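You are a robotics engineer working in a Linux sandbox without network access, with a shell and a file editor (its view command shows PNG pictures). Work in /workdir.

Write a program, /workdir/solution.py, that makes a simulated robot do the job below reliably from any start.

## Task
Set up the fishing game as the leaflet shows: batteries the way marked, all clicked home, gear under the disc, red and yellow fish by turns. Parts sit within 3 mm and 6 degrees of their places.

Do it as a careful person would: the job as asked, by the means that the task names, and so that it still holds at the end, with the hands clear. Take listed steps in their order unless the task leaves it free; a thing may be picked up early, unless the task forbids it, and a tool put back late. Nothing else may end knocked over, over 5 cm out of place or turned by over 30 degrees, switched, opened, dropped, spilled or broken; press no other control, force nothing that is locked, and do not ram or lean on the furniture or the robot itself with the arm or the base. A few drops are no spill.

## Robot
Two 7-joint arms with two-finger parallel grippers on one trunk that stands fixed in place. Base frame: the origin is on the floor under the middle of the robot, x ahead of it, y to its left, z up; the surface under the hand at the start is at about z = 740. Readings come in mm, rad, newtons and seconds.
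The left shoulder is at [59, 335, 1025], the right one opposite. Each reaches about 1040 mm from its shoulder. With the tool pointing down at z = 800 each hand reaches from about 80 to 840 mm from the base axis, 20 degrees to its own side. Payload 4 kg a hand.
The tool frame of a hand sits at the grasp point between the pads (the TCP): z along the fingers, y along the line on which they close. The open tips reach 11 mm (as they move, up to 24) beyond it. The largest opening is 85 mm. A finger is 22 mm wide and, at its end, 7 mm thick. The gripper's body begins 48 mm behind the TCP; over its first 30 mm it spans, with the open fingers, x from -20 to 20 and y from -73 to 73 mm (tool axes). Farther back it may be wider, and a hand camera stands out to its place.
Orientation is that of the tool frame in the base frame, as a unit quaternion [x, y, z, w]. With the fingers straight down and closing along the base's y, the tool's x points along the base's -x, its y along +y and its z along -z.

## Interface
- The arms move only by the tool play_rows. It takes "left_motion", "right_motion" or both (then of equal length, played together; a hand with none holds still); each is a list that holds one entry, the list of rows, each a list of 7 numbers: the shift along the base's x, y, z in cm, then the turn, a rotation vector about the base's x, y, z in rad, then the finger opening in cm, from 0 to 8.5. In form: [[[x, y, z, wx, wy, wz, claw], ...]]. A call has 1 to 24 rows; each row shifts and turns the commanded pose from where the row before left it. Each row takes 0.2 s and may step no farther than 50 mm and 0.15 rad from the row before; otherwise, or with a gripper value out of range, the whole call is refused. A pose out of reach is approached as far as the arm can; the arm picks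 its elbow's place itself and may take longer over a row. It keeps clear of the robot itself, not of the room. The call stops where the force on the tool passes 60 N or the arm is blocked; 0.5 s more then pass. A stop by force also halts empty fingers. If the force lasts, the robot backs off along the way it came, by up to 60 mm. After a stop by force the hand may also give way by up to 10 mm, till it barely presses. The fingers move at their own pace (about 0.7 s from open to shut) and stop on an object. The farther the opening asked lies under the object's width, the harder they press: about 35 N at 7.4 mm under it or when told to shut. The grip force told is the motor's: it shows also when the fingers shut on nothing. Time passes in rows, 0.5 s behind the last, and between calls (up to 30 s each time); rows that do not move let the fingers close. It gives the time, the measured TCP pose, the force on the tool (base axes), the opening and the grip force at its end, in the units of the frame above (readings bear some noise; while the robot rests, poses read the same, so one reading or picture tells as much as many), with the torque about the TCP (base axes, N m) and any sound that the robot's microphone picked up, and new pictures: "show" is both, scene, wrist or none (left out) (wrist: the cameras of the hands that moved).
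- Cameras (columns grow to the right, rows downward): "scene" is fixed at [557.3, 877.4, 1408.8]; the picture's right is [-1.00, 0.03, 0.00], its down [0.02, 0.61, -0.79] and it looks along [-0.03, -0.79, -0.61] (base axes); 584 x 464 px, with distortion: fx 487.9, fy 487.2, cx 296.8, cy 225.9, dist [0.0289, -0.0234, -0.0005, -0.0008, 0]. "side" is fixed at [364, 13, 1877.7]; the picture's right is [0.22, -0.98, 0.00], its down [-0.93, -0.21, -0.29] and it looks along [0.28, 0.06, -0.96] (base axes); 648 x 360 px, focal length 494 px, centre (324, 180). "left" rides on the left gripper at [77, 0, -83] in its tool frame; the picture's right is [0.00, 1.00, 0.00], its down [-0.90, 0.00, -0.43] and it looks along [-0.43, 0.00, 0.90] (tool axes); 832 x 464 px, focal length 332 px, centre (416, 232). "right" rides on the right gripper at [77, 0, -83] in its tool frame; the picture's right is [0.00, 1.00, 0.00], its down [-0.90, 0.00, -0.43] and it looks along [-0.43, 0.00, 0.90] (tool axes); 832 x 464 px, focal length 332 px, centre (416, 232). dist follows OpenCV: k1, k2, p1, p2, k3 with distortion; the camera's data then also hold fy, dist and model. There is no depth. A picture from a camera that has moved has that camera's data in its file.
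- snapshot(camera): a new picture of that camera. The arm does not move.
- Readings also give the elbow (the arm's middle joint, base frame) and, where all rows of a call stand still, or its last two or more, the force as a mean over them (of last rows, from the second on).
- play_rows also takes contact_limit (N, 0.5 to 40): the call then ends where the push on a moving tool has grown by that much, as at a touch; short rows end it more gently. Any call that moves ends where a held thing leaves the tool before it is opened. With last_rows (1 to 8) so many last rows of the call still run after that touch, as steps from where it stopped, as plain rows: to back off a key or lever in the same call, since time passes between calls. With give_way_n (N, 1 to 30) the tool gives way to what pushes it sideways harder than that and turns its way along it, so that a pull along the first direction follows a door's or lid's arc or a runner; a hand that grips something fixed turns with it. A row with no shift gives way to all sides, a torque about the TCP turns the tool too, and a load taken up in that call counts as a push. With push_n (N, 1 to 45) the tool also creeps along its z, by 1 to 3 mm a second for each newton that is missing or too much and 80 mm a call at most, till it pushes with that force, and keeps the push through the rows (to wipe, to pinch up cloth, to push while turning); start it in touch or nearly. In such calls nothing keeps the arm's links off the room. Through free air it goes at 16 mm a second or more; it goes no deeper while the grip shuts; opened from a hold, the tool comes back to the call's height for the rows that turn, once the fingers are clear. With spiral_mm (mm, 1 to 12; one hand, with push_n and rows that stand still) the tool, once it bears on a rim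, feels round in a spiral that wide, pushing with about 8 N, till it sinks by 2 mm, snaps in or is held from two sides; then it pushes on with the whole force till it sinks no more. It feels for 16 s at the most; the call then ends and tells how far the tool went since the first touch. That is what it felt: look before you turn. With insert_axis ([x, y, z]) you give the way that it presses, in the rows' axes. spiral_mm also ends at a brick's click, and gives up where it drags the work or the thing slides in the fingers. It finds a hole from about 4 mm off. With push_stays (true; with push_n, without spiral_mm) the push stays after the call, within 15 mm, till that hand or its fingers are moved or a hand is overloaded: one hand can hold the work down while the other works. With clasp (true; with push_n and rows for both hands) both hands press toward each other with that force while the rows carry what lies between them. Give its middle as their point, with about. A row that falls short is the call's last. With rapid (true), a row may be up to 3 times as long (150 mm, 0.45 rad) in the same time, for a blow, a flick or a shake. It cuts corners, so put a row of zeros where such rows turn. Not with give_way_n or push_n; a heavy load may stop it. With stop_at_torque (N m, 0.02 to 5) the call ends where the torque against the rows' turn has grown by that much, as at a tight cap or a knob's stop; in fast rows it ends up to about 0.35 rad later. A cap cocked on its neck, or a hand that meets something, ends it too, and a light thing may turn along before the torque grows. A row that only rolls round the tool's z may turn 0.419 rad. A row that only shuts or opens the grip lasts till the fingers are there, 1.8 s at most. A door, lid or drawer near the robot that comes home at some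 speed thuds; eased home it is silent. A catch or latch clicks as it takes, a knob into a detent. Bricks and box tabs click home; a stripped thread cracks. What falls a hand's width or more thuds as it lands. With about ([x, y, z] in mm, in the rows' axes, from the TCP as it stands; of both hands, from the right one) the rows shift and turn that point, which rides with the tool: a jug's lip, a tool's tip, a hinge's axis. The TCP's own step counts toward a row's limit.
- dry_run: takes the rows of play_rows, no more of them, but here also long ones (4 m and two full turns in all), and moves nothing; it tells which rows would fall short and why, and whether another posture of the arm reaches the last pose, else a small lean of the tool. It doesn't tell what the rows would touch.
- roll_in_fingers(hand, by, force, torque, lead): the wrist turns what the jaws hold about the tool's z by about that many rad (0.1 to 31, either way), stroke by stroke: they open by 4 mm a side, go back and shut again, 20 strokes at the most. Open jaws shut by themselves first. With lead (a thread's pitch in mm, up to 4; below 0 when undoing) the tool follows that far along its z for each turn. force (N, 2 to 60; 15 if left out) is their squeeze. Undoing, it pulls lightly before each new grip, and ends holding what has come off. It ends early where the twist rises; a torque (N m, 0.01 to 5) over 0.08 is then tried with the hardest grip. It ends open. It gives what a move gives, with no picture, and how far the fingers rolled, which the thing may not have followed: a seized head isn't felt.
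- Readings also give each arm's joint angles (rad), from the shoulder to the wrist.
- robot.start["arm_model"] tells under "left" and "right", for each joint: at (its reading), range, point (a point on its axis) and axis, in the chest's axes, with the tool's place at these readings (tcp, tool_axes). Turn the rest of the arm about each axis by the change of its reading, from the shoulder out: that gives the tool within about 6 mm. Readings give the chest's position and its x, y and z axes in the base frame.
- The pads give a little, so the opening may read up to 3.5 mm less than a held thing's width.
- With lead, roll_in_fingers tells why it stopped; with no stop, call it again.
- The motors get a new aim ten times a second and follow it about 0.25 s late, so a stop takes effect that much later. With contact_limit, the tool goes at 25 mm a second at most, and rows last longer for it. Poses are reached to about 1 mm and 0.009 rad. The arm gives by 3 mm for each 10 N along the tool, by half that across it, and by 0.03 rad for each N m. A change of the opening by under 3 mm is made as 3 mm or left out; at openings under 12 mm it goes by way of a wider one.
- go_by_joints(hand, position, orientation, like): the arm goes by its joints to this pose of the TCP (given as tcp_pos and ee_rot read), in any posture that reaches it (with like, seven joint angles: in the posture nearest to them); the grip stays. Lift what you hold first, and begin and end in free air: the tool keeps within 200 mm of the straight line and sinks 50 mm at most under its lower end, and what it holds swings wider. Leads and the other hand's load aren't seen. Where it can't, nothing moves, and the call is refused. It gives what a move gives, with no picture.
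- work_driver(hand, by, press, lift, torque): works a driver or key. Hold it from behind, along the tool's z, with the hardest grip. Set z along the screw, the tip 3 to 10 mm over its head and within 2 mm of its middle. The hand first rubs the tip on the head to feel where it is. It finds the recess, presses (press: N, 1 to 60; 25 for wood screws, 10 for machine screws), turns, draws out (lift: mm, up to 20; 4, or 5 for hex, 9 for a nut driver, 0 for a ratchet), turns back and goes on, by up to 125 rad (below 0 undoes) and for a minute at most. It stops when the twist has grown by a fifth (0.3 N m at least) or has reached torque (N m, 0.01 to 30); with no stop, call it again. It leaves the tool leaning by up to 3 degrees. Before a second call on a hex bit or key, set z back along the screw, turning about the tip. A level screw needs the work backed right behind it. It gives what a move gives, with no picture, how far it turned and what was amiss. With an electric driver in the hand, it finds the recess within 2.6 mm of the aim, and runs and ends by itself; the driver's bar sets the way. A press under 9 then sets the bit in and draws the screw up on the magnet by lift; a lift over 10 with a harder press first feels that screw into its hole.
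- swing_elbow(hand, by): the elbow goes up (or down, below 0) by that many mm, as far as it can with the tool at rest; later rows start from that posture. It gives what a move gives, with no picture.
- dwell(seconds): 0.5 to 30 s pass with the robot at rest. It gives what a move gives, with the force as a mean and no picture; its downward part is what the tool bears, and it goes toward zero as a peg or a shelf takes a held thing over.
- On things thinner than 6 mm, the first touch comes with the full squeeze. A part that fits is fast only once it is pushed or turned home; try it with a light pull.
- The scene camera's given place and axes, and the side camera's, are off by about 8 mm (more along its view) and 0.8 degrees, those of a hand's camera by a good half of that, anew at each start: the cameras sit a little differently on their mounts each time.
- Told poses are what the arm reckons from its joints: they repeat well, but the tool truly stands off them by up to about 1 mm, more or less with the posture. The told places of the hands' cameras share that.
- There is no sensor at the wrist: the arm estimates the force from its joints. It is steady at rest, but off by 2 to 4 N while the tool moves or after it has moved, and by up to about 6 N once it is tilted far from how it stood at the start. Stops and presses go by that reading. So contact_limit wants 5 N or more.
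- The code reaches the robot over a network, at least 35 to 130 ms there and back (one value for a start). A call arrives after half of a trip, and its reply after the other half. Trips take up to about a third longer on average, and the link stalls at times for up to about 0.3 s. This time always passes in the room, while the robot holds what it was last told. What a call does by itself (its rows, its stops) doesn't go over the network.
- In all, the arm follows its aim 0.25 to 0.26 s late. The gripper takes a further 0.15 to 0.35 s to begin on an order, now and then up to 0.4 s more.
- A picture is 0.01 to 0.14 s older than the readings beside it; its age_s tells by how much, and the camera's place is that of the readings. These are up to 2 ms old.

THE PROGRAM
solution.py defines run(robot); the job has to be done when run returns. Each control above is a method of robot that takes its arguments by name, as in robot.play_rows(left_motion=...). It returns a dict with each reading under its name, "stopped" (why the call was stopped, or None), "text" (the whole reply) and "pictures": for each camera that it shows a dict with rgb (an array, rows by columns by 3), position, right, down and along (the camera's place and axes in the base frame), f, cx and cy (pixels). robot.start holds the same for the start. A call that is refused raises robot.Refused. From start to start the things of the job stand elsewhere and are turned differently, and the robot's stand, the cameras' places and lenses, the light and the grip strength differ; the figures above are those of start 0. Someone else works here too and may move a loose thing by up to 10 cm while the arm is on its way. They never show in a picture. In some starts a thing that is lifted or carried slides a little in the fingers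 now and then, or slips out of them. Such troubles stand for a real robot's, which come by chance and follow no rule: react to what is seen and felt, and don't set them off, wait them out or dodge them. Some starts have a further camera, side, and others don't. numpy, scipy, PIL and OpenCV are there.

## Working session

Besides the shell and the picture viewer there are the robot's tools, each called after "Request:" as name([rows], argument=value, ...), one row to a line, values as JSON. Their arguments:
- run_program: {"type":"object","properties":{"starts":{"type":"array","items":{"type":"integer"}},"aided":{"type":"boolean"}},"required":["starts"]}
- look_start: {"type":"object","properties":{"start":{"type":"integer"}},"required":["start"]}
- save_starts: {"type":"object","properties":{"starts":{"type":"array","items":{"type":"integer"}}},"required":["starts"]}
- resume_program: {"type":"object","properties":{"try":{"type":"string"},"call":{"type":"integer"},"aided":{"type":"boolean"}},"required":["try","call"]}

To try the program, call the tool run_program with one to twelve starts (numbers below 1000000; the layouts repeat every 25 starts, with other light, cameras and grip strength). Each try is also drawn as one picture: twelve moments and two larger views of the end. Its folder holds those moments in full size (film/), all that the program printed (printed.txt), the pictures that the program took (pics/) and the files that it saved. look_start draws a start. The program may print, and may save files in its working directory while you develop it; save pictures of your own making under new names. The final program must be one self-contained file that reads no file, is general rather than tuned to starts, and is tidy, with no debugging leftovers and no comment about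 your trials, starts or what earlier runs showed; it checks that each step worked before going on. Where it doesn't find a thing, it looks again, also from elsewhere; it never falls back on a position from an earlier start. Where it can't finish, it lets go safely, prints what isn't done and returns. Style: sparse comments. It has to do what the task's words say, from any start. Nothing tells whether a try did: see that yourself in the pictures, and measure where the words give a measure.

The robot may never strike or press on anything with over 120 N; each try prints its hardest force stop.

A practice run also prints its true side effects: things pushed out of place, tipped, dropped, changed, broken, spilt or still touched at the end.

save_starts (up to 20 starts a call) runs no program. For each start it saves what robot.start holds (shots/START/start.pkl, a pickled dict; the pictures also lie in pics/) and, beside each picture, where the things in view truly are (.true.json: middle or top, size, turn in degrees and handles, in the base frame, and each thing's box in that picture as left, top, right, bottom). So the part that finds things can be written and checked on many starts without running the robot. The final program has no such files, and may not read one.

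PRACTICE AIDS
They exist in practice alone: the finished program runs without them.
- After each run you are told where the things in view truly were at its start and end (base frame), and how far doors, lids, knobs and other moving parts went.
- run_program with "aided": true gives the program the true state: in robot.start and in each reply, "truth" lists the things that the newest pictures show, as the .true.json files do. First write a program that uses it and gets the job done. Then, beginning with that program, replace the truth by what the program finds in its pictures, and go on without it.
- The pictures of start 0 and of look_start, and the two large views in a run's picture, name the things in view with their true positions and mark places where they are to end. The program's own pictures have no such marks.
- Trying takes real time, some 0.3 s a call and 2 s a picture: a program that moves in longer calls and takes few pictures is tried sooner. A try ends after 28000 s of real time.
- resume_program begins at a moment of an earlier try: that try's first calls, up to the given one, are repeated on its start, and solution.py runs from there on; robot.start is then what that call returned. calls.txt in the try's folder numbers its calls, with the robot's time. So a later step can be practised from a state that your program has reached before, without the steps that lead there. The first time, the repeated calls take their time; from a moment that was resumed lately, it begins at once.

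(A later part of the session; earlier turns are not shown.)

```bash
cd /workdir && cat src/60_job.py
```

```text
# ---------------------------------------------------------------- the job

def close_to(a, b, distance, angle):
    return norm(a[:3, 3] - b[:3, 3]) < distance and norm(turn_of(a[:3, :3] @ b[:3, :3].T)) < angle


class Job:
    def __init__(self, robot):
        self.arms = [Arm(robot, "left"), Arm(robot, "right")]
        self.scene = Scene()
        self.planner = Planner(self.scene, self.arms)
        self.arm, self.seats = self.arms[1], []
        self.view = self.first_hold = self.lost = None

    # ---- moving and looking

    def go(self, *poses, look=False, **options):
        if look:
            options.update(rest=2, show="wrist")
        if not self.arm.move(*poses, **options):
            self.check_hold()
            self.planner.failed.append((self.arm, poses[-1]))
            raise Trouble(f"the {self.arm.name} arm stopped short")
        self.check_hold()
        if look:
            self.view = View(*self.arm.picture())
            if self.scene.held:
                self.see_held()
            self.scene.notice(self.view)

    def check_hold(self):
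        if self.scene.held and self.arm.width < self.arm.opening + 2:
            self.lost, self.scene.held = self.scene.held, None
            self.lost.attach(None)
            self.scene.things.remove(self.lost)
            raise Trouble(f"the {self.lost.kind.name} has slipped out of the fingers")

    def travel(self, goal, look=True):
        """Goes to the goal, or to a pose above it, well over everything near the way."""
        arm, relief = self.arm, self.scene.relief()
        body = np.vstack([WRIST[::2], *fingers(round(arm.opening))])
        if self.scene.held:
            body = np.vstack([body, apply(self.scene.held.place, self.scene.held.kind.hull)])
        poses = [arm.aim] + arm.path([goal], 29)
        for _ in range(2):
            needs = np.array([pose[2, 3] + max(relief.overlap(apply(pose, body), 100) + 18, 0) for pose in poses])
            tops = np.minimum(np.maximum.accumulate(needs), np.maximum.accumulate(needs[::-1])[::-1])
            poses = [arm.eased(shifted(pose, (top - pose[2, 3]) * Z)) for pose, top in zip(poses, tops)]
        self.go(*self.column(arm.aim, poses[0][2, 3]), *poses, look=look)
        arm.raise_elbow()

    def column(self, foot, top):
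        """Poses straight up from the foot to the height top."""
        return [self.arm.eased(shifted(foot, rise * Z)) for rise in spaced(0, top - foot[2, 3], 35)]

    def come_down(self, goal):
        poses = self.column(goal, self.arm.aim[2, 3])[::-1]
        self.go(*poses[:-1] or poses, rest=2)
        self.go(poses[-1], step=10, look=True, contact_limit=12)

    def over(self, goal):
        """Whether the hand is in the column over the goal."""
        return close_to(self.arm.eased(shifted(goal, (self.arm.aim[2, 3] - goal[2, 3]) * Z)), self.arm.aim, 8, 12)

    def use(self, arm):
        if arm is not self.arm:
            self.travel(self.arm.home, look=False)
            self.arm = arm

    def look_at(self, place, yaw, height=200):
        """A look at a place on the table; the yaw counts from the shoulder's bearing."""
        if not self.scene.held:
            self.use(min(self.arms, key=lambda arm: norm(place - arm.shoulder[:2]) - 130 * (arm is self.arm)))
        away = place - self.arm.shoulder[:2]
        place = self.arm.shoulder[:2] + unit(away) * np.clip(norm(away), 330, 760)
        place[1] = np.clip(place[1], -480 if self.arm.side < 0 else -220, 480 if self.arm.side > 0 else 220)
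        self.travel(self.arm.eased(pointing_down((*place, TABLE + height), heading(away) + self.arm.side * yaw)))

    def look_around(self, place):
        for yaw in (180, 70, 290):
            self.look_at(place[:2], yaw, 160)
            yield self.view

    def find(self, kind):
        """Looks near the hand, then all over the table, till a loose thing of the kind is known."""
        here = self.arm.pose[:2, 3]
        spots = sorted((np.array((x, y)) for x in (420, 720) for y in (-430, -140, 140, 430)),
                       key=lambda spot: norm(spot - here))
        looks = [(here, 180), (here, 70), (here, 290)] + [(spot, yaw) for yaw in (180, 70) for spot in spots]
        for place, yaw in looks:
            if self.scene.loose(kind):
                break
            self.look_at(place, yaw, 250)
        if not self.scene.loose(kind):
            raise Missing(f"no {kind.name} is to be seen")
        return self.scene.loose(kind)

    # ---- first looks

    def snap(self, pose):
        self.go(pose, rest=2, show="wrist")
        return self.arm.picture()

    def calibrate_arm(self, shots):
        arm = self.arm
        for x, y in ((580, 230), (520, 60), (620, -60), (450, 200)):
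            shots.append(self.snap(arm.eased(pointing_down((x, y * arm.side, 1020), -90 * arm.side))))
            view = View(*shots[-1])
            match, base = rough_base(view, BASE, view.clear)
            if match < 0.55:
                continue
            for yaw in (-90 * arm.side, 90 * arm.side):
                away = apply(base, BASE.middle)[:2] - polar(10, yaw) - arm.shoulder[:2]
                place = arm.shoulder[:2] + unit(away) * min(norm(away), 660)
                shots.append(self.snap(pointing_down((*place, 935), yaw)))
            views = [View(*shot) for shot in shots[-3:]]
            match, base = max((rough_base(view, BASE, view.clear) for view in views), key=first)
            calibrate(arm.camera, views, base)
            if arm.camera.calibrated:
                return
        raise Missing("the base is not to be seen")

    def survey(self):
        shots = [arm.picture() for arm in self.arms]
        for shot in shots:
            View(*shot)
        for self.arm in self.arms:
            shots.append(self.snap(pointing_down((580, 360 * self.arm.side, 1020), 90 * self.arm.side)))
        self.go(self.arm.home)
        for self.arm in self.arms:
            self.calibrate_arm(shots)
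            if self.arm is self.arms[0]:
                self.go(self.arm.home)
        views = [View(*shot) for shot in shots]
        self.scene.things += find_leaflet(views)
        for view in views:
            self.scene.notice(view)

    def read_mark(self, y):
        """The heading, on the base, of the red plus end of the battery that is drawn in a bay."""
        base = self.scene.base
        for yaw in (None, 180, 90, 270):
            self.find(BASE)
            if yaw:
                self.look_at(apply(base.pose, (132, y, 0))[:2], yaw, 170)
                self.find(BASE)
            ends = [apply(base.pose, box(x - 4, x + 4, y - 5, y + 5, 20, 20, 1)) for x in (140, 124)]
            outer, inner = ((sample(base.view.tones, np.round(base.view.project(end))) & RED > 0).mean() for end in ends)
            if abs(outer - inner) > 0.3:
                return 0 if outer > inner else 180
        raise Missing("the marks in the battery bays cannot be read")

    # ---- taking

    def see_held(self):
        """Measures how the part lies between the fingers, or how it has slid since it was taken."""
        thing, view = self.scene.held, self.view
        axes, clear = view.tool[:3, :3], self.scene.clear_for(view, thing)
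        sights = [(view, thing.kind.pieces, clear, 1)]
        if self.first_hold:
            thing.place = slid(thing.kind, *self.first_hold, view)
        else:
            thing.refit(sights, (3, 0.3, 0.2, 0.3, 0.3, 0.5), (10, 4, 2), axes)
            if thing.kind.marks is not None:
                thing.spin(view, clear)
                thing.refit(sights, (1, 0.3, 0.1, 0.1, 0.1, 3), (3, 2), axes)
            self.first_hold = thing.place, view
        del view.depth[thing]

    def approach(self, seat):
        """Brings a hand over a part for the seat, till a close look bears the plan out."""
        thing = None
        for _ in range(12):
            self.find(BASE)
            things = self.find(seat.kind)
            things = [stray for stray in self.scene.in_the_way(BASE, self.scene.base.pose) if stray in things] or things
            plan = self.planner.choose([thing] if thing in things else things, seat)
            if not plan.arm:
                self.drag(things[0])
                continue
            thing = plan.thing
            hover = shifted(thing.pose @ inverse(plan.hold), HOVER * Z)
            self.use(plan.arm)
            self.arm.opening = gape(plan.width)
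            if not self.over(hover):
                self.travel(hover)
            elif abs(self.arm.aim[2, 3] - hover[2, 3]) > 15:
                self.come_down(hover)
            elif thing.view is self.view:
                return plan
            else:
                self.planner.failed.append((self.arm, hover))
        raise Trouble(f"no hand can take the {seat.kind.name}")

    def touch(self, arm, tool, thing, force, rise=0):
        """Brings the shut fingers down on a part that stands up to rise above the pose; gives how high they end."""
        self.use(arm)
        arm.opening, planned = 0, thing.pose
        if not self.over(tool):
            self.travel(shifted(tool, HOVER * Z))
            tool = shifted(tool, thing.middle - apply(planned, thing.kind.middle))
            if thing not in self.scene.things or not self.over(tool):
                raise Trouble(f"the {thing.kind.name} has moved")
        self.go(*self.column(shifted(tool, (rise + 7) * Z), arm.aim[2, 3])[::-1], step=12, rest=3)
        arm.move(shifted(tool, -(6 + 0.7 * force) * Z), step=min(force / 5, 2.5), contact_limit=force)
        return arm.pose[2, 3] - tool[2, 3]

    def drag(self, thing):
        if thing.view is not self.view or not thing.sights:
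            self.look_at(thing.middle[:2], 180, 160)
        arm, tool, way = self.planner.dragging(thing)
        self.touch(arm, tool, thing, 5)
        arm.move(shifted(arm.aim, -1.5 * Z), shifted(arm.aim, way - 1.5 * Z), step=5, rest=2, contact_limit=20)
        self.go(shifted(arm.aim, 15 * Z), step=5)
        thing.pose, thing.sights = shifted(thing.pose, (arm.pose - tool)[:3, 3] * (1, 1, 0)), []
        arm.opening = 50
        self.travel(arm.eased(shifted(arm.aim, HOVER * Z)))

    def take(self, plan):
        arm, thing = self.arm, plan.thing
        tool = thing.pose @ inverse(plan.hold)
        self.go(shifted(tool, (arm.aim[2, 3] - tool[2, 3]) * Z), shifted(tool, 35 * Z), step=20, rest=2)
        self.lost = thing
        touched = not arm.move(tool, step=5, rest=2, contact_limit=8, show="wrist")
        view = View(*arm.picture())
        if touched and arm.pose[2, 3] > tool[2, 3] + 2.5:
            self.planner.failed.append((arm, tool))
            raise Trouble(f"the fingers met something above the {thing.kind.name}")
        if view.edges(thing.kind.pieces, thing.pose, self.scene.clear_for(view, thing), 10)[3] < 0.25:
            raise Trouble(f"the {thing.kind.name} is not between the fingers")
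        if touched:
            self.go(shifted(arm.aim, 1.5 * Z))
        arm.set_fingers(plan.width - 9)
        if abs(arm.width - plan.width) > 3:
            self.planner.failed.append((arm, tool))
            arm.set_fingers(gape(plan.width))
            raise Trouble(f"the fingers did not close on the {thing.kind.name}")
        thing.attach(arm)
        thing.place[1, 3] = plan.hold[1, 3]
        self.scene.held, arm.clicked = thing, False
        self.first_hold = self.lost = None
        self.go(arm.aim, look=True)
        self.go(shifted(arm.aim, 36 * Z), step=9)

    # ---- putting

    def line_up(self, plan):
        """Brings the held part over its seat; gives the plan as the last close look has it."""
        seat, thing, arm = plan.seat, plan.thing, self.arm
        for _ in range(8):
            if seat.carrier:
                self.find(BASE)
            relief = self.scene.relief()
            plan = self.planner.placing(arm, thing, thing.place, plan.width, seat, relief)
            if not plan.arm or self.scene.in_the_way(thing.kind, plan.goal):
                break
            hover = shifted(plan.goal @ inverse(thing.place), (seat.depth + 14) * Z)
            if not self.over(hover):
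                self.travel(hover)
            elif abs(arm.aim[2, 3] - hover[2, 3]) > 8:
                self.come_down(hover)
            elif not seat.carrier or seat.carrier.view is self.view:
                return plan
            else:
                self.planner.failed.append((arm, hover))
        raise Trouble(f"the {seat.kind.name} cannot be lined up as it is held")

    def put(self, plan):
        """Lowers the part into its seat and lets go; where it stands on a rim, tries again beside."""
        arm, seat, thing = self.arm, plan.seat, plan.thing
        for offset in (0 * X, 0 * X, X, -X, Y, -Y):
            plan = self.line_up(plan)
            tool = plan.goal @ inverse(thing.place)
            tool = shifted(tool, 1.3 * turn(Z * heading(tool[:3, 0])) @ offset)
            entry = shifted(tool, (seat.depth + 4) * Z)
            self.go(shifted(tool, (arm.aim[2, 3] - tool[2, 3]) * Z), entry, step=8, rest=2)
            arm.aim = arm.pose
            arm.move(entry, entry, shifted(tool, (0 if seat.release else -4) * Z), step=2.5, rest=1, contact_limit=7)
            self.check_hold()
            short = arm.pose[2, 3] - tool[2, 3]
            self.short = short
            if short < seat.play:
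                break
            self.go(shifted(tool, (seat.depth + 14) * Z), step=8, look=True)
        else:
            raise Trouble(f"the {seat.kind.name} does not go in")
        if seat.carrier and seat.carrier.kind is DISC:
            self.true_up(seat.carrier)
        self.let_go()
        if seat.carrier:
            self.enter(seat, thing)
        self.go(shifted(arm.aim, 15 * Z), step=5)
        self.go(shifted(tool, HOVER * Z), step=15, look=True)

    def true_up(self, disc):
        """Turns the disc back to its place by the fish that the hand holds in it."""
        for _ in range(3):
            if abs(heading(disc.place[:, 0])) > 1.2:
                back = np.clip(-heading(disc.place[:, 0]), -4, 4)
                self.go(turned_about(self.arm.aim, back * Z, disc.middle), step=1.5, look=True)

    def enter(self, seat, thing):
        """Notes a part as being in its seat."""
        spin = heading((inverse(seat.pose) @ thing.pose)[:, 0])
        thing.attach(seat.carrier)
        thing.place = shifted(seat.place, seat.proud * Z) @ flat(0, 0, 0, wrap(spin, thing.kind.period) * thing.kind.round)
        self.scene.seated.append(thing)
        seat.part = thing

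    def let_go(self):
        self.scene.held.attach(None)
        self.scene.held = None
        self.arm.set_fingers(self.arm.width + (4 if self.arm.width > 13 else 10))

    def in_place(self, seat):
        """Whether the part is in its seat, as seen from here or, in doubt, from other sides."""
        part, expected, doubted = seat.part, seat.part.place, False
        n = 0
        for _ in chain([self.view], self.look_around(part.middle)):
            n += 1
            self.find(BASE)
            found = self.scene.follow(self.view, part)
            off = norm(apply(part.place, part.kind.middle) - apply(expected, part.kind.middle))
            part.place = expected
            self.off = n, found, round(float(off), 1)
            if found and off < (3.5 if part.kind.radius < 40 else 7):
                return True
            doubted |= found is not None
        return not doubted

    def press(self, seat, force):
        """Presses the part with shut fingers; tells whether it went down to its place."""
        relief = self.scene.relief(seat.part)
        _, arm, tool = self.planner.touching(top_of(seat.kind, seat.pose), heading(seat.carrier.pose[:, 0]), relief)
        if not arm:
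            raise Trouble(f"no hand can press the {seat.kind.name}")
        arm.clicked = False
        self.short = self.touch(arm, tool, seat.part, force, seat.proud)
        down = self.short < 2.5
        self.go(shifted(arm.aim, 20 * Z), step=10)
        if down:
            seat.part.place[2, 3] = seat.place[2, 3]
        arm.opening = 40
        self.go(shifted(arm.aim, (HOVER - 20) * Z), look=True)
        return down

    def click_home(self, seat):
        return self.press(seat, 22) and self.arm.clicked or self.press(seat, 32)

    # ---- troubles

    def set_down(self):
        """Puts what the hand holds on the table or, failing that, on whatever is under it."""
        arm, thing, relief = self.arm, self.scene.held, self.scene.relief()
        plans = []
        for rank, rest in enumerate(thing.kind.rests):
            for cost, spot in self.planner.spots(thing, rest, relief):
                plans.append(self.planner.placing(arm, thing, thing.place, arm.width, spot, relief))
                plans[-1].cost += cost + 5 * rank
        with suppress(Trouble):
            if cheapest(plans).arm:
                self.put(cheapest(plans))
        if self.scene.held:
            arm.move(shifted(arm.aim, (TABLE - arm.aim[2, 3]) * Z), step=4, contact_limit=7)
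            self.let_go()
            self.lost = thing

    def recover(self, seat):
        """Frees the hand, and looks for a part that is not where it was thought to be."""
        if self.scene.held:
            self.set_down()
        self.travel(self.arm.eased(shifted(self.arm.aim, max(TABLE + 170 - self.arm.aim[2, 3], 0) * Z)), look=False)
        self.arm.opening = 70
        lost, self.lost = self.lost, None
        known = [thing for thing in self.scene.things if thing is not lost]
        self.travel(self.arm.aim)
        if not lost:
            return
        over_seat = self.scene.loose(BASE) and norm((lost.middle - apply(seat.pose, seat.kind.middle))[:2]) < 15
        if over_seat and lost.kind not in (GEAR, DISC):
            self.scene.things = [thing for thing in self.scene.things if thing in known] + [lost]
            self.enter(seat, lost)
        else:
            self.seek(lost, known)

    def unseat(self, seat):
        """Gives up a part that does not sit as it should, and finds out how it lies."""
        part, seat.part, seat.home = seat.part, None, False
        self.scene.seated.remove(part)
        self.scene.things = [thing for thing in self.scene.things if thing is not part]
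        print(f"The {part.kind.name} does not sit in its place.")
        self.seek(part, self.scene.things[:])

    def seek(self, part, known):
        self.scene.hunt(part.kind, part.middle, list(self.look_around(part.middle)), known)

    # ---- the steps

    def fill(self, seat):
        if not seat.part:
            plan = self.approach(seat)
            self.take(plan)
            self.put(plan)
            seat.home = bool(seat.part) and seat.clicks and self.arm.clicked
        if seat.part and not seat.home:
            seat.home = self.in_place(seat) and (not seat.clicks or self.click_home(seat))
            if not seat.home:
                self.unseat(seat)
        return seat.home

    def fit_part(self, seat):
        upset = False
        for _ in range(8):
            try:
                if upset:
                    self.recover(seat)
                    upset = False
                if self.fill(seat):
                    return
            except Trouble as trouble:
                upset = True
                print(f"Trying again: {trouble}.")
        raise Missing(f"the {seat.kind.name} could not be fitted")

    def lay_out(self):
        """The leaflet's steps, in its order."""
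        base = self.scene.base
        for y, release in ((15, 9.3), (-15, 14)):
            place = flat(132, y, 32.8, self.read_mark(y)) @ frame((-0.7, 0, 0), ON_SIDE)
            self.seats.append(Seat(BATTERY, base, place, 8, clicks=True, release=release, proud=9))
        self.seats += [Seat(COVER, base, flat(132, 0, 28), 18, np.inf, clicks=True),
                       Seat(GEAR, base, flat(58, 0, 20), 11, np.inf),
                       Seat(DISC, base, flat(0, 0, 23), 42, np.inf),
                       Seat(CAP, base, flat(0, 0, 64), 9, clicks=True),
                       *[Seat(RED_FISH, None, flat(*at, 12), 15, 0.8) for at in POCKETS[::2]],
                       *[Seat(YELLOW_FISH, None, flat(*at, 12), 15, 0.8) for at in POCKETS[1::2]],
                       *[Seat(ROD, base, flat(*at, 20), 30, 0.8) for at in SOCKETS]]

    def assemble(self):
        self.survey()
        self.lay_out()
        for _ in range(3):
            for seat in self.seats:
                if not seat.carrier:
                    seat.carrier, = [thing for thing in self.scene.seated if thing.kind is DISC]
                self.fit_part(seat)
            self.look_at(self.scene.base.middle[:2], 180, 190)
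            for seat in self.seats:
                if seat.kind in (RED_FISH, YELLOW_FISH, ROD) and not self.in_place(seat):
                    self.unseat(seat)
            if all(seat.home for seat in self.seats):
                return
        raise Missing("some parts do not stay in their places")

    def stand_clear(self):
        for _ in range(3):
            with suppress(Trouble, Missing):
                if self.scene.held:
                    self.set_down()
                self.travel(self.arm.home, look=False)
                return


def run(robot):
    job = Job(robot)
    try:
        job.assemble()
    except (Missing, Trouble) as problem:
        left = ", ".join(seat.kind.name for seat in job.seats if not seat.home) if job.seats else "all parts"
        print(f"Stopped: {problem}. Not fitted: {left}.")
    job.stand_clear()
```

```bash
cd /workdir && cat src/30_vision.py
```

```text
# ---------------------------------------------------------------- pictures

FOCAL, CENTRE, SHAPE = 331.5, np.array([415.5, 231.5]), (464, 832)
TABLE_COLOUR = 0.55 * np.array([1.14, 1, 0.76], np.float32)


def sample(image, uv):
    spots = uv.reshape(len(uv), -1, 2).astype(np.float32)
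    return cv2.remap(image, spots, None, cv2.INTER_LINEAR).reshape(uv.shape[:-1] + image.shape[2:])


def grown(mask, pixels):
    return cv2.dilate(np.uint8(mask > 0), np.ones((2 * pixels + 1,) * 2, np.uint8)) > 0


def fill(canvas, uv, value):
    hull = cv2.convexHull(np.round(16 * np.clip(uv, -9000, 9000)).astype(np.int32))
    cv2.fillConvexPoly(canvas, hull, int(value), shift=4)


def balanced(rgb):
    """Evens out the drift of the table's tint across a picture, and the picture's brightness."""
    shade = np.log(cv2.resize(rgb, None, fx=1 / 8, fy=1 / 8, interpolation=cv2.INTER_AREA) / TABLE_COLOUR)
    tint = shade - shade[..., 1:2]
    table = (shade[..., 1] > -0.9) & (abs(tint @ (1, 0, 0.3)) < 0.05) & (abs(tint[..., 2] + 0.02) < 0.11)
    mean = cv2.GaussianBlur(np.dstack([tint * table[..., None], table]), (0, 0), 7)
    level = shade[..., 1][table].sum() / (table.sum() + 300)
    return rgb * cv2.resize(np.exp(-mean[..., :3] / (mean[..., 3:] + 0.05) - float(level)), SHAPE[::-1])


class Camera:
    def __init__(self):
        self.mount = frame((76.9, 0, -83), turn(-25.49 * Y) @ turn(90 * Z))
        self.gain, self.calibrated = None, False


class View:
    """A hand camera's picture, balanced on the table's colour and sorted into tones."""

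    def __init__(self, camera, rgb, tool, width):
        self.camera, self.tool, self.width, self.depth = camera, tool, width, {}
        self.clear = ~grown(self.paint([(points, ANY) for points in fingers(width) + [PALM]], tool), 2)
        rgb = rgb + np.float32(0.5)
        if camera.gain is None:
            uv = self.project(box(280, 800, -550, 450, TABLE, TABLE, 10))
            colours = sample(rgb, uv[sample(self.clear.astype(np.float32), uv) == 1])
            tints = np.log(colours / colours[:, 1:2])
            typical = colours[norm(tints - np.median(tints, 0)) < 0.12]
            camera.gain = TABLE_COLOUR / typical.mean(0)
        self.rgb = balanced(rgb * camera.gain)
        hue, vivid, value = cv2.split(cv2.cvtColor(cv2.GaussianBlur(self.rgb, (0, 0), 0.7), cv2.COLOR_RGB2HSV))
        hue, bright = (hue + 90) % 360 - 90, value > 0.6

        def band(low, high, least):
            return (hue > low) & (hue <= high) & (vivid > least)
        rules = {RED: band(-3, 18, 0.55), PINK: band(-40, 0, 0.3) | band(0, 10, 0.3) & (vivid < 0.6),
                 YELLOW: band(38, 68, 0.63) | band(50, 68, 0.42) | (band(40, 68, 0.52) | band(45, 68, 0.4)) & bright,
                 GREEN: band(68, 150, 0.33), TEAL: band(150, 201, 0.2), BLUE: band(201, 245, 0.33),
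                 BLACK: (value < 0.3) & (vivid < 0.33) | (value < 0.5) & (vivid < 0.2),
                 PALE: (value > 0.25) & (vivid < 0.24), WOOD: band(18, 35, 0.39)}
        self.tones = sum(np.uint16(tone) * rule for tone, rule in rules.items())

    @property
    def pose(self):
        return self.tool @ self.camera.mount

    def project(self, points, pose=None):
        seen = apply(inverse(self.pose if pose is None else pose), points)
        return seen[..., :2] / np.maximum(seen[..., 2:], 5) * FOCAL + CENTRE

    def rays(self, uv):
        rays = (np.asarray(uv) - CENTRE) / FOCAL @ self.pose[:3, :2].T + self.pose[:3, 2]
        return rays / norm(rays)[..., None]

    def ground(self, uv, z):
        """Where the rays of these pixels meet the height z."""
        rays = self.rays(uv)
        return self.pose[:3, 3] + rays * (z - self.pose[2, 3]) / np.minimum(rays[..., 2:], -0.01)

    def paint(self, pieces, pose, corner=(0, 0), scale=1, shape=SHAPE):
        canvas = np.zeros(shape, np.uint16)
        from_below = (self.pose[:3, 3] - pose[:3, 3]) @ pose[:3, 2] < 0
        for points, tone in pieces[::-1 if from_below else 1]:
            fill(canvas, (self.project(apply(pose, points)) - corner) * scale, tone)
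        return canvas

    def depths(self, points):
        """A coarse depth picture of the points."""
        depth = np.full(np.floor_divide(SHAPE, 4), 9999, np.float32)
        cells = (self.project(points) // 4).astype(int)[:, ::-1]
        inside = ((cells >= 0) & (cells < depth.shape)).all(1)
        np.minimum.at(depth, tuple(cells[inside].T), norm(points[inside] - self.pose[:3, 3]).astype(np.float32))
        return cv2.erode(depth, np.ones((3, 3), np.uint8))

    def grain(self):
        """The direction of the picture's edges as a doubled angle, so that their brighter side does not count."""
        shade = np.log(cv2.GaussianBlur(self.rgb, (0, 0), 0.8) + 0.06)
        squares = (cv2.Sobel(shade, -1, 1, 0) + 1j * cv2.Sobel(shade, -1, 0, 1)) ** 2
        grain = self.clear * squares.sum(2) / (abs(squares).sum(2) + 0.5)
        return np.dstack([grain.real, grain.imag])

    def outline(self, pieces, pose, clear):
        """Points of the pieces that lie on a visible edge, with their pixels, normals and tones."""
        found = []
        for points, tone in pieces:
            if tone == ANY:
                continue
            uv = self.project(apply(pose, points))
            order = cv2.convexHull(uv.astype(np.float32), returnPoints=False)[:, 0]
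            order = np.r_[order, order[0]]
            sides = np.diff(uv[order], axis=0)
            lengths = np.r_[0, np.cumsum(norm(sides))]
            along = np.arange(1, lengths[-1], np.clip(lengths[-1] / 150, 1.5, 20))
            side = sides[np.searchsorted(lengths, along) - 1]
            spots = np.column_stack([np.interp(along, lengths, values) for values in points[order].T])
            found.append(np.c_[spots, side[:, ::-1] * (1, -1) / norm(side)[:, None], np.full(len(side), tone)])
        points, normals, tones = np.split(np.vstack(found), [3, 5], axis=1)
        uv = self.project(apply(pose, points))
        across = np.round(uv[:, None] + normals[:, None] * np.array([-1.5, 2, 4])[:, None])
        same = sample(self.paint(pieces, pose), across) == tones
        keep = (same == (True, False, False)).all(1) & sample(clear.astype(np.uint8), across).all(1)
        return points[keep], uv[keep], normals[keep], tones[keep].astype(int)

    def edges(self, pieces, pose, clear, reach):
        """The outline's points that have an edge within reach, those edges, and their share."""
        points, uv, normals, tones = self.outline(pieces, pose, clear)
        if not len(points):
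            return points, uv, normals, 0

        def across(steps):
            return uv[:, None] + normals[:, None] * steps[:, None]
        steps = np.arange(-reach - 3, reach + 3.1, 0.5)
        shades = np.log(sample(self.rgb, across(steps)) + 0.06)
        own = np.where(tones == HOLE, -4 * shades.mean(2), sample(self.tones, np.round(across(steps))) & tones > 0)
        drop = cv2.filter2D(own, -1, -np.sign(np.arange(-6.0, 7))[None] / 6)
        drop /= np.maximum(drop.max(1, keepdims=True), 1)
        sharp = norm(cv2.filter2D(shades, -1, np.array([[-1, -2, -2, 0, 2, 2, 1]]) / 5))
        hidden = cv2.dilate(1 - sample(clear.astype(np.uint8), np.round(across(steps))), np.ones((1, 9), np.uint8))
        peaks = (sharp == cv2.dilate(sharp, np.ones((1, 7), np.uint8))) & (hidden == 0)
        scores = (peaks * np.minimum(sharp / 0.15, 1) * (0.4 + 0.6 * drop))[:, 6:-6]
        rows, shifts = np.arange(len(uv)), np.mgrid[-reach:reach + 1, -reach:reach + 1].reshape(2, -1)
        moves = normals @ shifts[:, norm(shifts.T) <= reach]
        support = cv2.GaussianBlur(scores, (9, 1), 1.6)[rows[:, None], np.round(2 * (moves + reach)).astype(int)]
        agreed = moves[:, np.argmax(support.sum(0) * (1 - abs(moves).max(0) / (5 * reach))), None]
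        best = np.argmax(scores ** 2 / (1 + ((steps[6:-6] - agreed) / (0.2 * reach + 0.5)) ** 2), 1)
        found = scores[rows, best] > 0.25
        before, at, after = (sharp[rows, best + k] for k in (5, 6, 7))
        uv = uv + normals * (steps[6 + best] + (after - before) / (8 * at - 4 * (after + before) + 1e-6))[:, None]
        return points[found], uv[found], normals[found], np.clip(2 * scores[rows, best] - 0.5, 0, 1).mean()


def fit(sights, poses_for, spread, reaches, start=0):
    """The changes, each within about its spread, that lay outlines on the pictures' edges.

    Sights are (view, pieces, clear pixels, weight); poses_for(changes) gives a pose for each.
    """
    spread = np.asarray(spread, float)
    change = np.zeros(len(spread)) + start
    for reach in reaches:
        edges = [view.edges(pieces, pose, clear, reach)
                 for (view, pieces, clear, _), pose in zip(sights, poses_for(change))]
        trust = np.concatenate([np.full(len(found[0]), 75 * sight[3] / max(len(found[0]), 30))
                                for sight, found in zip(sights, edges)])

        def gaps(trial):
            return np.concatenate([((sight[0].project(apply(pose, points)) - uv) * normals).sum(1)
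                                   for sight, pose, (points, uv, normals, _) in zip(sights, poses_for(trial), edges)])
        gap = gaps(change)
        slopes = np.column_stack([(gaps(change + step) - gap) / 0.01 for step in 0.01 * np.eye(len(spread))])
        step = np.zeros(len(spread))
        for softness in (2, 3, 5, 5):
            weighted = slopes.T * trust / (1 + ((gap + slopes @ step) * softness / reach) ** 2)
            step = -np.linalg.solve(weighted @ slopes + np.diag(spread ** -2), weighted @ gap + change / spread ** 2)
        change += step
    return change


def slid(kind, hold, before, now):
    """The pose in the hand of a part that had the pose hold in an earlier picture."""
    pose, old, new = before.tool @ hold, before.grain(), now.grain()
    rows, columns = np.nonzero(grown(before.paint(kind.pieces, pose), 2) & (norm(old) > 0.3))
    ranges = before.depths(apply(pose, kind.skin))[rows // 4, columns // 4]
    keep = np.flatnonzero(ranges < 9999)[::len(rows) // 800 + 1]
    if len(keep) < 30:
        return hold
    points = before.pose[:3, 3] + before.rays(np.c_[columns, rows][keep]) * ranges[keep, None]
    points, old = apply(inverse(pose), points), old[rows[keep], columns[keep]]

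    def scored(down, drop, tilt):
        moved = nudged(hold, np.r_[drop * down, tilt * Y], (tip_reach(now.width) - 6) * Z)
        there = sample(new, now.project(apply(now.tool @ moved, points)))
        match = (old * there).sum() / np.sqrt((old ** 2).sum() * (there ** 2).sum() + 1)
        return match - 0.06 * bool(drop) - 0.11 * bool(tilt), moved
    downs = [unit(-view.tool[2, :3] * (1, 0, 1)) for view in (before, now)]
    return max((scored(down, drop, tilt) for down in downs
                for drop in spaced(-6, 15, 0.5) for tilt in spaced(-12, 12, 1)), key=first)[1]


def likeness(view, kind, pose, tones, clear, slack=0.0):
    """How well the picture shows the kind within slack mm of the pose: the match, the part in sight, the pose."""
    middle = apply(pose, kind.middle)
    uv = view.project(apply(pose, kind.hull))
    low, high = np.maximum(uv.min(0), -300), np.minimum(uv.max(0), np.add(SHAPE[::-1], 300))
    if (high - low < 4).any():
        return 0, 0, pose
    scale = min(1, (120 if kind.radius > 45 else 40) / np.sqrt(np.prod(high - low)))
    play = int(np.ceil(slack * scale * FOCAL / norm(middle - view.pose[:3, 3])))
    rim = 10 if kind.radius > 100 else 3
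    corner, size = np.floor(low) - rim / scale, ((high - low) * scale).astype(int) + 2 * rim + 2
    model = view.paint(kind.pieces, pose, corner, scale, size[::-1])
    shrink = np.c_[scale * np.eye(2), play - scale * corner]
    tones, clear = (cv2.warpAffine(image.astype(np.uint16), shrink, size + 2 * play, flags=cv2.INTER_NEAREST)
                    for image in (tones, clear))

    def overlap(image, stencil):
        return cv2.matchTemplate((image * clear).astype(np.float32), stencil.astype(np.float32), cv2.TM_CCORR)
    own = {tone for _, tone in kind.pieces if tone < HOLE}
    body = (model > 0) & (model < HOLE)
    in_sight = overlap(1, body)
    spill = overlap(tones & int(np.bitwise_or.reduce([*own])) > 0, grown(model, rim) & (model == 0))
    hits = sum(overlap(tones & tone > 0, model == tone) for tone in own)
    match = hits / (np.maximum(in_sight, 0.3 * body.sum()) + spill + 1)
    row, column = np.unravel_index(match.argmax(), match.shape)
    place = view.ground(view.project(middle) + (np.array([column, row]) - play) / scale, middle[2])
    return match[row, column], in_sight[row, column] / (body.sum() + 1), shifted(pose, place - middle)
```

```bash
cd /workdir && cat src/35_scene.py
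```

```text
# ---------------------------------------------------------------- the things on the table

def on_table(points):
    x, y = points[..., 0], points[..., 1]
    return (x > 220) & (x < 1060) & (y > -740) & (y < 620)


class Relief:
    """A height map of some things."""

    def __init__(self, things):
        self.maps = {0: np.full((650, 900), TABLE, np.float32)}
        for thing in things:
            points = apply(thing.pose, thing.kind.skin)
            np.maximum.at(self.maps[0], self.cells(points), points[:, 2].astype(np.float32))
        self.maps[0] = cv2.morphologyEx(self.maps[0], cv2.MORPH_CLOSE, np.ones((3, 3), np.uint8))

    def cells(self, points):
        return tuple(np.clip((points[:, :2] + (0, 900)) // 2, 0, (649, 899)).astype(int).T)

    def heights(self, points, margin=0):
        if margin not in self.maps:
            disc = cv2.getStructuringElement(cv2.MORPH_ELLIPSE, (margin // 2 * 2 + 1,) * 2)
            self.maps[margin] = cv2.dilate(self.maps[0], disc)
        return self.maps[margin][self.cells(points)]

    def gap(self, points):
        """How high the lowest of the points are above what is under them."""
        foot = points[:, 2].min()
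        return foot - float(np.median(self.heights(points[points[:, 2] < foot + 1])))

    def overlap(self, points, margin):
        """How far the points must rise to be clear of all that comes within margin of them sideways."""
        return float((self.heights(points, margin) - points[:, 2]).max())


@dataclass(eq=False)
class Thing:
    """A thing with its pose, which is relative to its carrier once it is seated on one."""
    kind: Kind
    place: np.ndarray
    carrier: object = None
    sights: list = field(default_factory=list)
    votes: np.ndarray = 0
    view: View = None
    askew: bool = False

    @property
    def pose(self):
        return self.carrier.pose @ self.place if self.carrier else self.place

    @pose.setter
    def pose(self, pose):
        self.place = inverse(self.carrier.pose) @ pose if self.carrier else pose

    @property
    def middle(self):
        return apply(self.pose, self.kind.middle)

    def attach(self, carrier):
        pose, self.carrier = self.pose, carrier
        self.pose, self.sights, self.votes, self.askew = pose, [], self.votes / 5, False

    def refit(self, sights, spread, reaches=(6, 3, 2), axes=UPRIGHT):
        """Fits the pose; spread says how far it may shift along and turn about the axes."""
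        pose, middle = self.pose, self.middle

        def changed(change):
            return nudged(pose, (change.reshape(2, 3) @ axes.T).ravel(), middle)
        change = fit(sights, lambda trial: [changed(trial)] * len(sights), spread, reaches)
        self.pose = changed(change)
        return change

    def spin(self, view, clear):
        """Turns the thing about its z to where its marks have shown best."""
        kind = self.kind
        marks = kind.marks @ turn(kind.spins[:, None] * Z).transpose(0, 2, 1)
        uv = view.project(apply(self.pose, marks))
        cue, seen = kind.cue(sample(view.rgb, uv)), sample(clear.astype(np.float32), uv)
        eye = apply(inverse(self.pose), view.pose[:3, 3]) - kind.marks.mean(0)
        if kind.cue is paleness:
            seen = seen * np.clip(5 * (marks * (1, 1, 0.08) / 12) @ unit(eye) - 0.5, 0, 1)
        if seen.max() > 0.5:
            self.votes = self.votes + (seen * (cue - np.median(cue[seen > 0.5]) - 0.1)).sum(1) / norm(eye) ** 3
            best = self.votes.argmax()
            self.place, self.votes = self.place @ flat(0, 0, 0, kind.spins[best]), np.roll(self.votes, -best)


def blobs(mask):
    """Pixel count and middle of each patch, largest first."""
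    solid = cv2.morphologyEx(mask.astype(np.uint8), cv2.MORPH_OPEN, np.ones((3, 3), np.uint8))
    _, _, stats, middles = cv2.connectedComponentsWithStats(solid)
    return sorted(zip(stats[1:, cv2.CC_STAT_AREA], middles[1:]), key=lambda blob: -blob[0])[:12]


def best_pose(view, kind, uv, floor, tones, clear):
    """The resting pose near a pixel that matches the picture best, and its match."""
    def tried(pose, slack, yaw=0):
        pose = turned_about(pose, Z * yaw, apply(pose, kind.middle))
        match, seen, pose = likeness(view, kind, pose, tones, clear, slack * kind.radius + 4)
        return match + 0.15 * (seen - 1), pose

    def best(options, count):
        return sorted(options, key=first, reverse=True)[:count]
    results = []
    for rest in kind.rests:
        place = view.ground(uv, apply(kind.resting(rest, 0 * X, floor), kind.middle)[2])
        sweeps = [range(0, 360, 15), [0], [-10, -5, 0, 5, 10], [-2, 0, 2]]
        if kind.round and abs(rest[2, 2]) > 0.9:
            sweeps = [[0]] * 4
        options = [(0, kind.resting(rest, place, floor))]
        for yaws, slack, count in zip(sweeps, (0.6, 0.2, 0.1, 0.05), (8, 2, 1, 1)):
            options = best([tried(pose, slack, yaw) for _, pose in options for yaw in yaws], count)
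        results.append((options[0][0] - 0.06 * (rest is not kind.rests[0]), options[0][1]))
    return best(results, 1)[0]


def spots_in_space(kind, pictures, place):
    """The points near a place at which several pictures show the kind's tone, best first."""
    grid = np.mgrid[-250:251:5, -250:251:5, 5:100:5].T + np.r_[place[:2], TABLE]
    grid, size = grid.reshape(-1, grid.shape[2], 3), np.median(np.ptp(kind.hull, axis=0))
    shown = np.sort([sample(cv2.GaussianBlur(np.float32((tones & kind.tone > 0) & clear), (0, 0), 0.4 * size),
                            view.project(grid)) for view, tones, clear in pictures], axis=0)
    support = np.sqrt(shown).sum(0) * (shown[-2] > 0.15)
    for _ in range(3):
        if support.max() > 0:
            spot = grid.reshape(-1, 3)[support.argmax()]
            support[norm(grid - spot) < kind.radius + 15] = 0
            yield spot


def pose_in_space(kind, pictures, spot):
    """The pose near a spot, at any slant, that matches several pictures best, and its match."""
    def compared(pose, slack):
        return [likeness(view, kind, pose, tones, clear, slack) for view, tones, clear in pictures]

    def judged(pose):
        match, seen = np.array([result[:2] for result in compared(pose, 1)]).T
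        return match @ seen / max(seen.sum(), 1.7), pose

    def centred(pose, slack):
        middle = apply(pose, kind.middle)
        stiffness, pull = 0.003 * np.eye(3), 0
        for (view, _, _), (match, seen, found) in zip(pictures, compared(pose, slack)):
            ray = unit(middle - view.pose[:3, 3])
            across = match ** 2 * seen * (np.eye(3) - np.outer(ray, ray))
            stiffness, pull = stiffness + across, pull + across @ (found - pose)[:3, 3]
        return judged(shifted(pose, np.linalg.solve(stiffness, pull)))

    def sharpened(pose):
        thing = Thing(kind, pose)
        thing.refit([(view, kind.pieces, clear, 1) for view, _, clear in pictures], (6, 6, 6, 8, 8, 8))
        shares = [view.edges(kind.pieces, thing.pose, clear, 1)[3] for view, _, clear in pictures]
        return judged(thing.pose)[0] + np.mean(shares), thing.pose

    def distinct(options, count):
        kept = []
        for match, pose in sorted(options, key=first, reverse=True):
            if len(kept) < count and all(angle_between(pose[:3, 2], other[:3, 2]) > 25 for _, other in kept):
                kept.append((match, pose))
        return kept
    chance = np.random.default_rng(0)
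    slants = [turn(Z * yaw) @ turn(chance.normal(0, 12, 3)) @ rest for rest in kind.rests for yaw in range(0, 360, 10)]
    slants += list(Rotation.random(200, chance).as_matrix())
    options = [centred(frame(spot - axes @ kind.middle, axes), 0.6 * kind.radius + 4) for axes in slants]
    for spread, count in ((14, 10), (9, 8), (5, 6), (3, 5)):
        options = [max([(match, pose)] + [centred(turned_about(pose, lean, apply(pose, kind.middle)), 8)
                                          for lean in chance.normal(0, spread, (16, 3))], key=first)
                   for match, pose in distinct(options, count)]
    return judged(max((sharpened(pose) for _, pose in options), key=first)[1])


def rough_base(view, kind, clear):
    spots = [uv for area, uv in blobs(grown((view.tones & BLUE > 0) & clear, 1))[:3]
             if area > 1500 and on_table(view.ground(uv, TABLE))]
    return max((best_pose(view, kind, uv, TABLE, view.tones, clear) for uv in spots), key=first, default=(0, None))


def shows_bore(view, pose):
    bore, face = (sample(view.rgb, view.project(apply(pose, points))).mean()
                  for points in (box(-2, 2, -2, 2, 11, 11), circle(8, 11)))
    return bore < 0.75 * face


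def find_leaflet(views):
    """Seen from above, the leaflet's foot is a long pale strip at the same place in all views."""
    x, y = np.mgrid[650:1050:3, -500:500:3]
    grid = np.dstack([x, y, np.full(x.shape, TABLE)])
    total, count = 0.0067, 0.01
    for view in views:
        colours, clear = (sample(image, view.project(grid)) for image in (view.rgb, view.clear.astype(np.float32)))
        total, count = total + clear * np.clip(colours[..., 2] / (colours[..., 0] + 1e-3), 0.66, 0.8), count + clear
    results = []
    for yaw in range(-20, 21):
        back, side = np.tensordot(turn(-yaw * Z)[:2, :2], np.mgrid[-99:100:3, -240:241:3], 1)
        paper = (back > 0) & (back < 15) & (abs(side) < 210)
        around = (abs(back) < 15) & (abs(side) < 235) & ~paper
        step = cv2.filter2D(total / count, -1, paper / paper.sum() - around / around.sum())
        results.append((step.max(), flat(*grid.reshape(-1, 3)[step.argmax()], yaw)))
    step, pose = max(results, key=first)
    return [Thing(LEAFLET, pose)] if step > 0.035 else []


def calibrate(camera, views, base):
    """Corrects the camera's mount by its views of the base and of the finger pads."""
    mount, edge = camera.mount, np.zeros(SHAPE, bool)
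    edge[:335] = True
    sights = [(view, BASE.pieces, ~grown(~view.clear, 25), 1) for view in views]
    sights += [(view, [(corners(pad), HOLE) for pad in pads(view.width)], edge, 1 / len(views)) for view in views]

    def poses_for(change):
        undo = mount @ inverse(mount @ frame(change[:3], turn(change[3:6])))
        moved = base @ flat(change[6], change[7], 0, change[8])
        return ([view.tool @ undo @ inverse(view.tool) @ moved for view in views]
                + [view.tool @ undo for view in views])
    spread = [6, 6, 6, 0.6, 0.6, 0.6, 30, 30, 10]
    change = fit(sights[:len(views)], poses_for, spread, (30, 30, 20, 12, 6, 3))
    change = fit(sights, poses_for, spread, (8, 4, 2), change)
    shares = np.reshape([view.edges(pieces, pose, clear, 2)[3]
                         for (view, pieces, clear, _), pose in zip(sights, poses_for(change))], (2, -1))
    camera.shares = shares
    if shares[0].min() > 0.65 and shares[1].max() > 0.55:
        camera.mount, camera.calibrated = mount @ frame(change[:3], turn(change[3:6])), True


class Scene:
    def __init__(self):
        self.things, self.kept = [], {}
        self.base, self.held = Thing(BASE, np.eye(4)), None
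        self.seated = []

    def of(self, *kinds):
        return [thing for thing in self.things if thing.kind in kinds]

    def loose(self, kind):
        return [thing for thing in self.of(kind) if not thing.carrier]

    def relief(self, *without):
        without += (self.held, *[thing for thing in self.seated if thing.kind is BATTERY])
        return Relief([thing for thing in self.things if thing not in without])

    def in_the_way(self, kind, pose):
        """The loose parts that lie where a thing of this kind is to go."""
        room = Relief([Thing(kind, pose)])
        return [thing for thing in self.things if thing.kind.grips and not thing.carrier
                and room.heights(apply(thing.pose, thing.kind.skin)).max() > TABLE]

    def floors(self, kind):
        """The relief of what a thing of this kind may lie on."""
        things = [thing for thing in self.of(*FLOORS)
                  if kind.grips and thing.kind is not kind and thing is not self.held]
        key = np.round([thing.pose[:3] * (50, 50, 50, 0.3) for thing in things]).tobytes()
        if key not in self.kept:
            self.kept = {**dict(list(self.kept.items())[-4:]), key: Relief(things)}

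    def clear_for(self, view, thing):
        """The pixels at which nothing comes between the camera and the thing."""
        for other in [thing] + self.things:
            if other not in view.depth:
                view.depth[other] = view.depths(apply(other.pose, other.kind.skin))
        own = np.where(view.depth[thing] < 9999, view.depth[thing], norm(thing.middle - view.pose[:3, 3]))
        nearest = np.min([own] + [view.depth[other] for other in self.things if other is not thing], axis=0)
        return view.clear & (nearest > own - 4).repeat(4, 0).repeat(4, 1)

    def settle(self, thing):
        """Rests a thing squarely on what is under it, if it nearly does."""
        kind, axes = thing.kind, thing.pose[:3, :3]
        ups = [turn(Z * yaw) @ rest[2] for rest in kind.rests
               for yaw in ([heading(axes[2]) - heading(rest[2])] if kind.round else [0, 180])]
        lean = min((swing(axes @ up, Z) for up in ups), key=norm)
        if norm(lean) < (2 if kind is ROD else 9):
            thing.pose = turned_about(thing.pose, lean, thing.middle)
        gap = self.floors(kind).gap(apply(thing.pose, kind.skin))
        if -15 < gap < 5:
            thing.pose = shifted(thing.pose, -gap * Z)

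    def follow(self, view, thing):
        """Fits the thing to the picture; false if it is not there, None if the picture cannot tell."""
        kind, clear = thing.kind, self.clear_for(view, thing)
        sight = (view, kind.pieces, clear, 1)
        if kind is BASE or kind is DISC and thing in self.seated:
            return self.trace(thing, sight)
        match, seen, pose = likeness(view, kind, thing.pose, view.tones, clear, 12)
        if seen < 0.45:
            return None
        if match < (0.8 if kind is DISC else 0.5):
            return None if match > 0.2 and (seen < 0.8 or kind is ROD) and kind is not DISC else False
        distance = norm(view.pose[:3, 3] - thing.middle)
        if thing.view and distance > 280 and seen < 0.7 and kind.grips:
            return None
        if kind is COVER and seen > 0.8:
            other, _, crosswise = likeness(view, kind, pose @ flat(0, 0, 0, 90), view.tones, clear, 4)
            thing.votes += (match - other) * (seen - 0.8) / distance ** 3
            pose, thing.votes = crosswise if thing.votes < 0 else pose, abs(thing.votes)
        fits = []
        for thing.pose in (shifted(pose, thing.middle - apply(pose, kind.middle)), pose):
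            thing.refit([sight], (5, 5, 0.1, 0.1, 0.1, 1 if kind.round else 10))
            fits.append((view.edges(kind.pieces, thing.pose, clear, 1)[3], thing.pose))
        thing.pose = pose = max(fits, key=first)[1]
        thing.view = view
        if kind.grips and distance < 280 and seen > 0.7 and not thing.carrier:
            thing.sights = thing.sights[-2:] + [sight]
            if len(thing.sights) > 1:
                thing.refit(thing.sights, (6, 6, 4, 5, 5, 10))
            if min(old.edges(pieces, thing.pose, free, 2)[3] for old, pieces, free, _ in thing.sights) < 0.4:
                thing.pose, thing.sights = pose, [sight]
        if not thing.carrier and not thing.askew:
            self.settle(thing)
        if kind.marks is not None:
            thing.spin(view, clear)
        thing.refit([sight], (5, 5, 0.3, 0.1, 0.1, 10), (4, 2))
        return True

    def trace(self, thing, sight):
        """Follows the base or the disc on it by edges alone, of which a small part is enough."""
        view, pieces, clear, _ = sight
        if len(view.outline(pieces, thing.pose, clear)[0]) < 50:
            return None
        if thing.carrier:
            thing.place = flat(0, 0, thing.place[2, 3], heading(thing.place[:, 0]))
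            pieces = pieces + [(apply(part.place, points), tone) for part in self.seated if part.carrier is thing
                               for points, tone in part.kind.pieces]
            thing.refit([(view, pieces, clear, 1)], (1, 1, 0.01, 0.01, 0.01, 5), (12, 6, 3, 2))
        else:
            thing.place = flat(*thing.place[:2, 3], TABLE, heading(thing.place[:, 0]))
            thing.refit([sight], (3, 3, 0.3, 0.1, 0.1, 2), (10, 5, 3, 2))
        thing.view = view
        points, _, _, share = view.edges(pieces, thing.pose, clear, 2)
        thing.match = len(points), share
        return bool(share > 0.5)

    def search(self, view, kind, tones, clear):
        for area, uv in blobs((tones & kind.tone > 0) & clear):
            place = view.ground(uv, TABLE + 20)
            size = np.sqrt(area) * apply(inverse(view.pose), place)[2] / FOCAL
            if not on_table(place) or size < 0.3 * np.median(np.ptp(kind.hull, axis=0)):
                continue
            match, pose = best_pose(view, kind, uv, TABLE, tones, clear)
            gap = self.floors(kind).gap(apply(pose, kind.skin))
            if gap < -3 and match > 0.3:
                match, pose = best_pose(view, kind, uv, TABLE - gap, tones, clear)
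            thing = Thing(kind, pose)
            if match < 0.5 or not self.follow(view, thing):
                continue
            match, seen, _ = likeness(view, kind, thing.pose, tones, self.clear_for(view, thing) & clear)
            thing.match = match, seen
            if match + 0.15 * (seen - 1) > 0.68 and (kind is not GEAR or shows_bore(view, thing.pose)):
                self.things.append(thing)
                self.explain(view, thing, tones, clear)

    def search_base(self, view):
        """Looks for the base together with the parts that are on it."""
        parts = [(apply(inverse(self.base.pose) @ thing.pose, points), tone if thing.kind in FLOORS else ANY)
                 for thing in self.seated for points, tone in thing.kind.pieces]
        whole = copy(BASE)
        whole.pieces = BASE.pieces + parts
        clear = view.clear
        if self.held:
            clear = clear & (view.paint(self.held.kind.pieces, self.held.pose) == 0)
        match, pose = rough_base(view, whole, clear)
        if match > 0.65:
            self.base.pose = pose
            self.base.refit([(view, whole.pieces, clear, 1)], (10, 10, 0.1, 0.1, 0.1, 10), (20, 10, 5, 3))
            points, _, _, share = view.edges(whole.pieces, self.base.pose, clear, 3)
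            if share > 0.55 and len(points) > 120:
                self.things += [self.base] + self.seated
                self.base.view, view.depth = view, {}

    def search_holder(self, view, tones, clear):
        """Rods that are not known elsewhere count as standing in the holder till it is seen empty."""
        for holder in self.of(HOLDER):
            for at in TUBES:
                rod = Thing(ROD, holder.pose @ flat(*at, 10))
                vacant = all(norm(other.middle - rod.middle) > 25 for other in self.of(ROD))
                found = vacant and self.follow(view, rod)
                if found or found is None and len(self.of(ROD)) < ROD.count:
                    rod.match = 0
                    self.things.append(rod)
                    self.explain(view, rod, tones, clear)

    def explain(self, view, thing, tones, clear):
        """Takes a known thing out of the picture."""
        pieces = thing.kind.pieces + thing.kind.patches
        for tone in {tone for _, tone in pieces}:
            area = grown(view.paint([piece for piece in pieces if piece[1] == tone], thing.pose), 3)
            if thing.kind in FLOORS:
                tones[area] &= ~np.uint16(tone)
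            else:
                clear[area] = False

    def unexplained(self, view):
        tones, clear = view.tones.copy(), view.clear.copy()
        for thing in self.things:
            self.explain(view, thing, tones, clear)
        return tones, clear

    def hunt(self, kind, place, views, known):
        """Finds a part that may lie in any way, in pictures of one place from several sides."""
        for thing in [thing for thing in self.things if thing.kind.grips and not thing.carrier and thing not in known]:
            results = [likeness(view, thing.kind, thing.pose, view.tones, self.clear_for(view, thing), 1)
                       for view in views]
            raised = apply(thing.pose, thing.kind.hull)[:, 2].min() > TABLE + 2
            if raised or any(match < 0.72 and seen > 0.6 for match, seen, _ in results):
                self.things.remove(thing)
        if any(thing not in known for thing in self.loose(kind)):
            return
        pictures = [(view, *self.unexplained(view)) for view in views]
        for spot in spots_in_space(kind, pictures, place):
            thing = Thing(kind, frame(spot - kind.rests[0] @ kind.middle + 8 * Z, kind.rests[0]))
            near = [(view, tones, clear & self.clear_for(view, thing)) for view, tones, clear in pictures]
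            match, pose = pose_in_space(kind, near, spot)
            thing.pose, thing.match = pose, match
            if match > 0.6:
                self.settle(thing)
                thing.askew = norm(apply(thing.pose, kind.hull) - apply(pose, kind.hull)).max() > 3.5
                thing.pose = pose if thing.askew else thing.pose
                thing.sights = [(view, kind.pieces, clear, 1) for view, _, clear in near
                                if view.edges(kind.pieces, pose, clear, 2)[3] > 0.45]
                self.things.append(thing)
                return

    def notice(self, view):
        """Brings the list of things up to date with a new picture."""
        if self.base in self.things and self.follow(view, self.base) is False:
            self.things = [thing for thing in self.things if thing not in [self.base] + self.seated]
        if self.base not in self.things:
            self.search_base(view)
        if self.base not in self.things:
            return
        for disc in self.of(DISC):
            if disc in self.seated:
                self.follow(view, disc)
        for kind in KINDS:
            for thing in self.loose(kind):
                if self.follow(view, thing) is False:
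                    self.things.remove(thing)
        tones, clear = self.unexplained(view)
        for kind in KINDS:
            if kind is ROD:
                self.search_holder(view, tones, clear)
            if sum(thing.view is view or bool(thing.carrier) for thing in self.of(kind)) < kind.count:
                self.search(view, kind, tones, clear)
```

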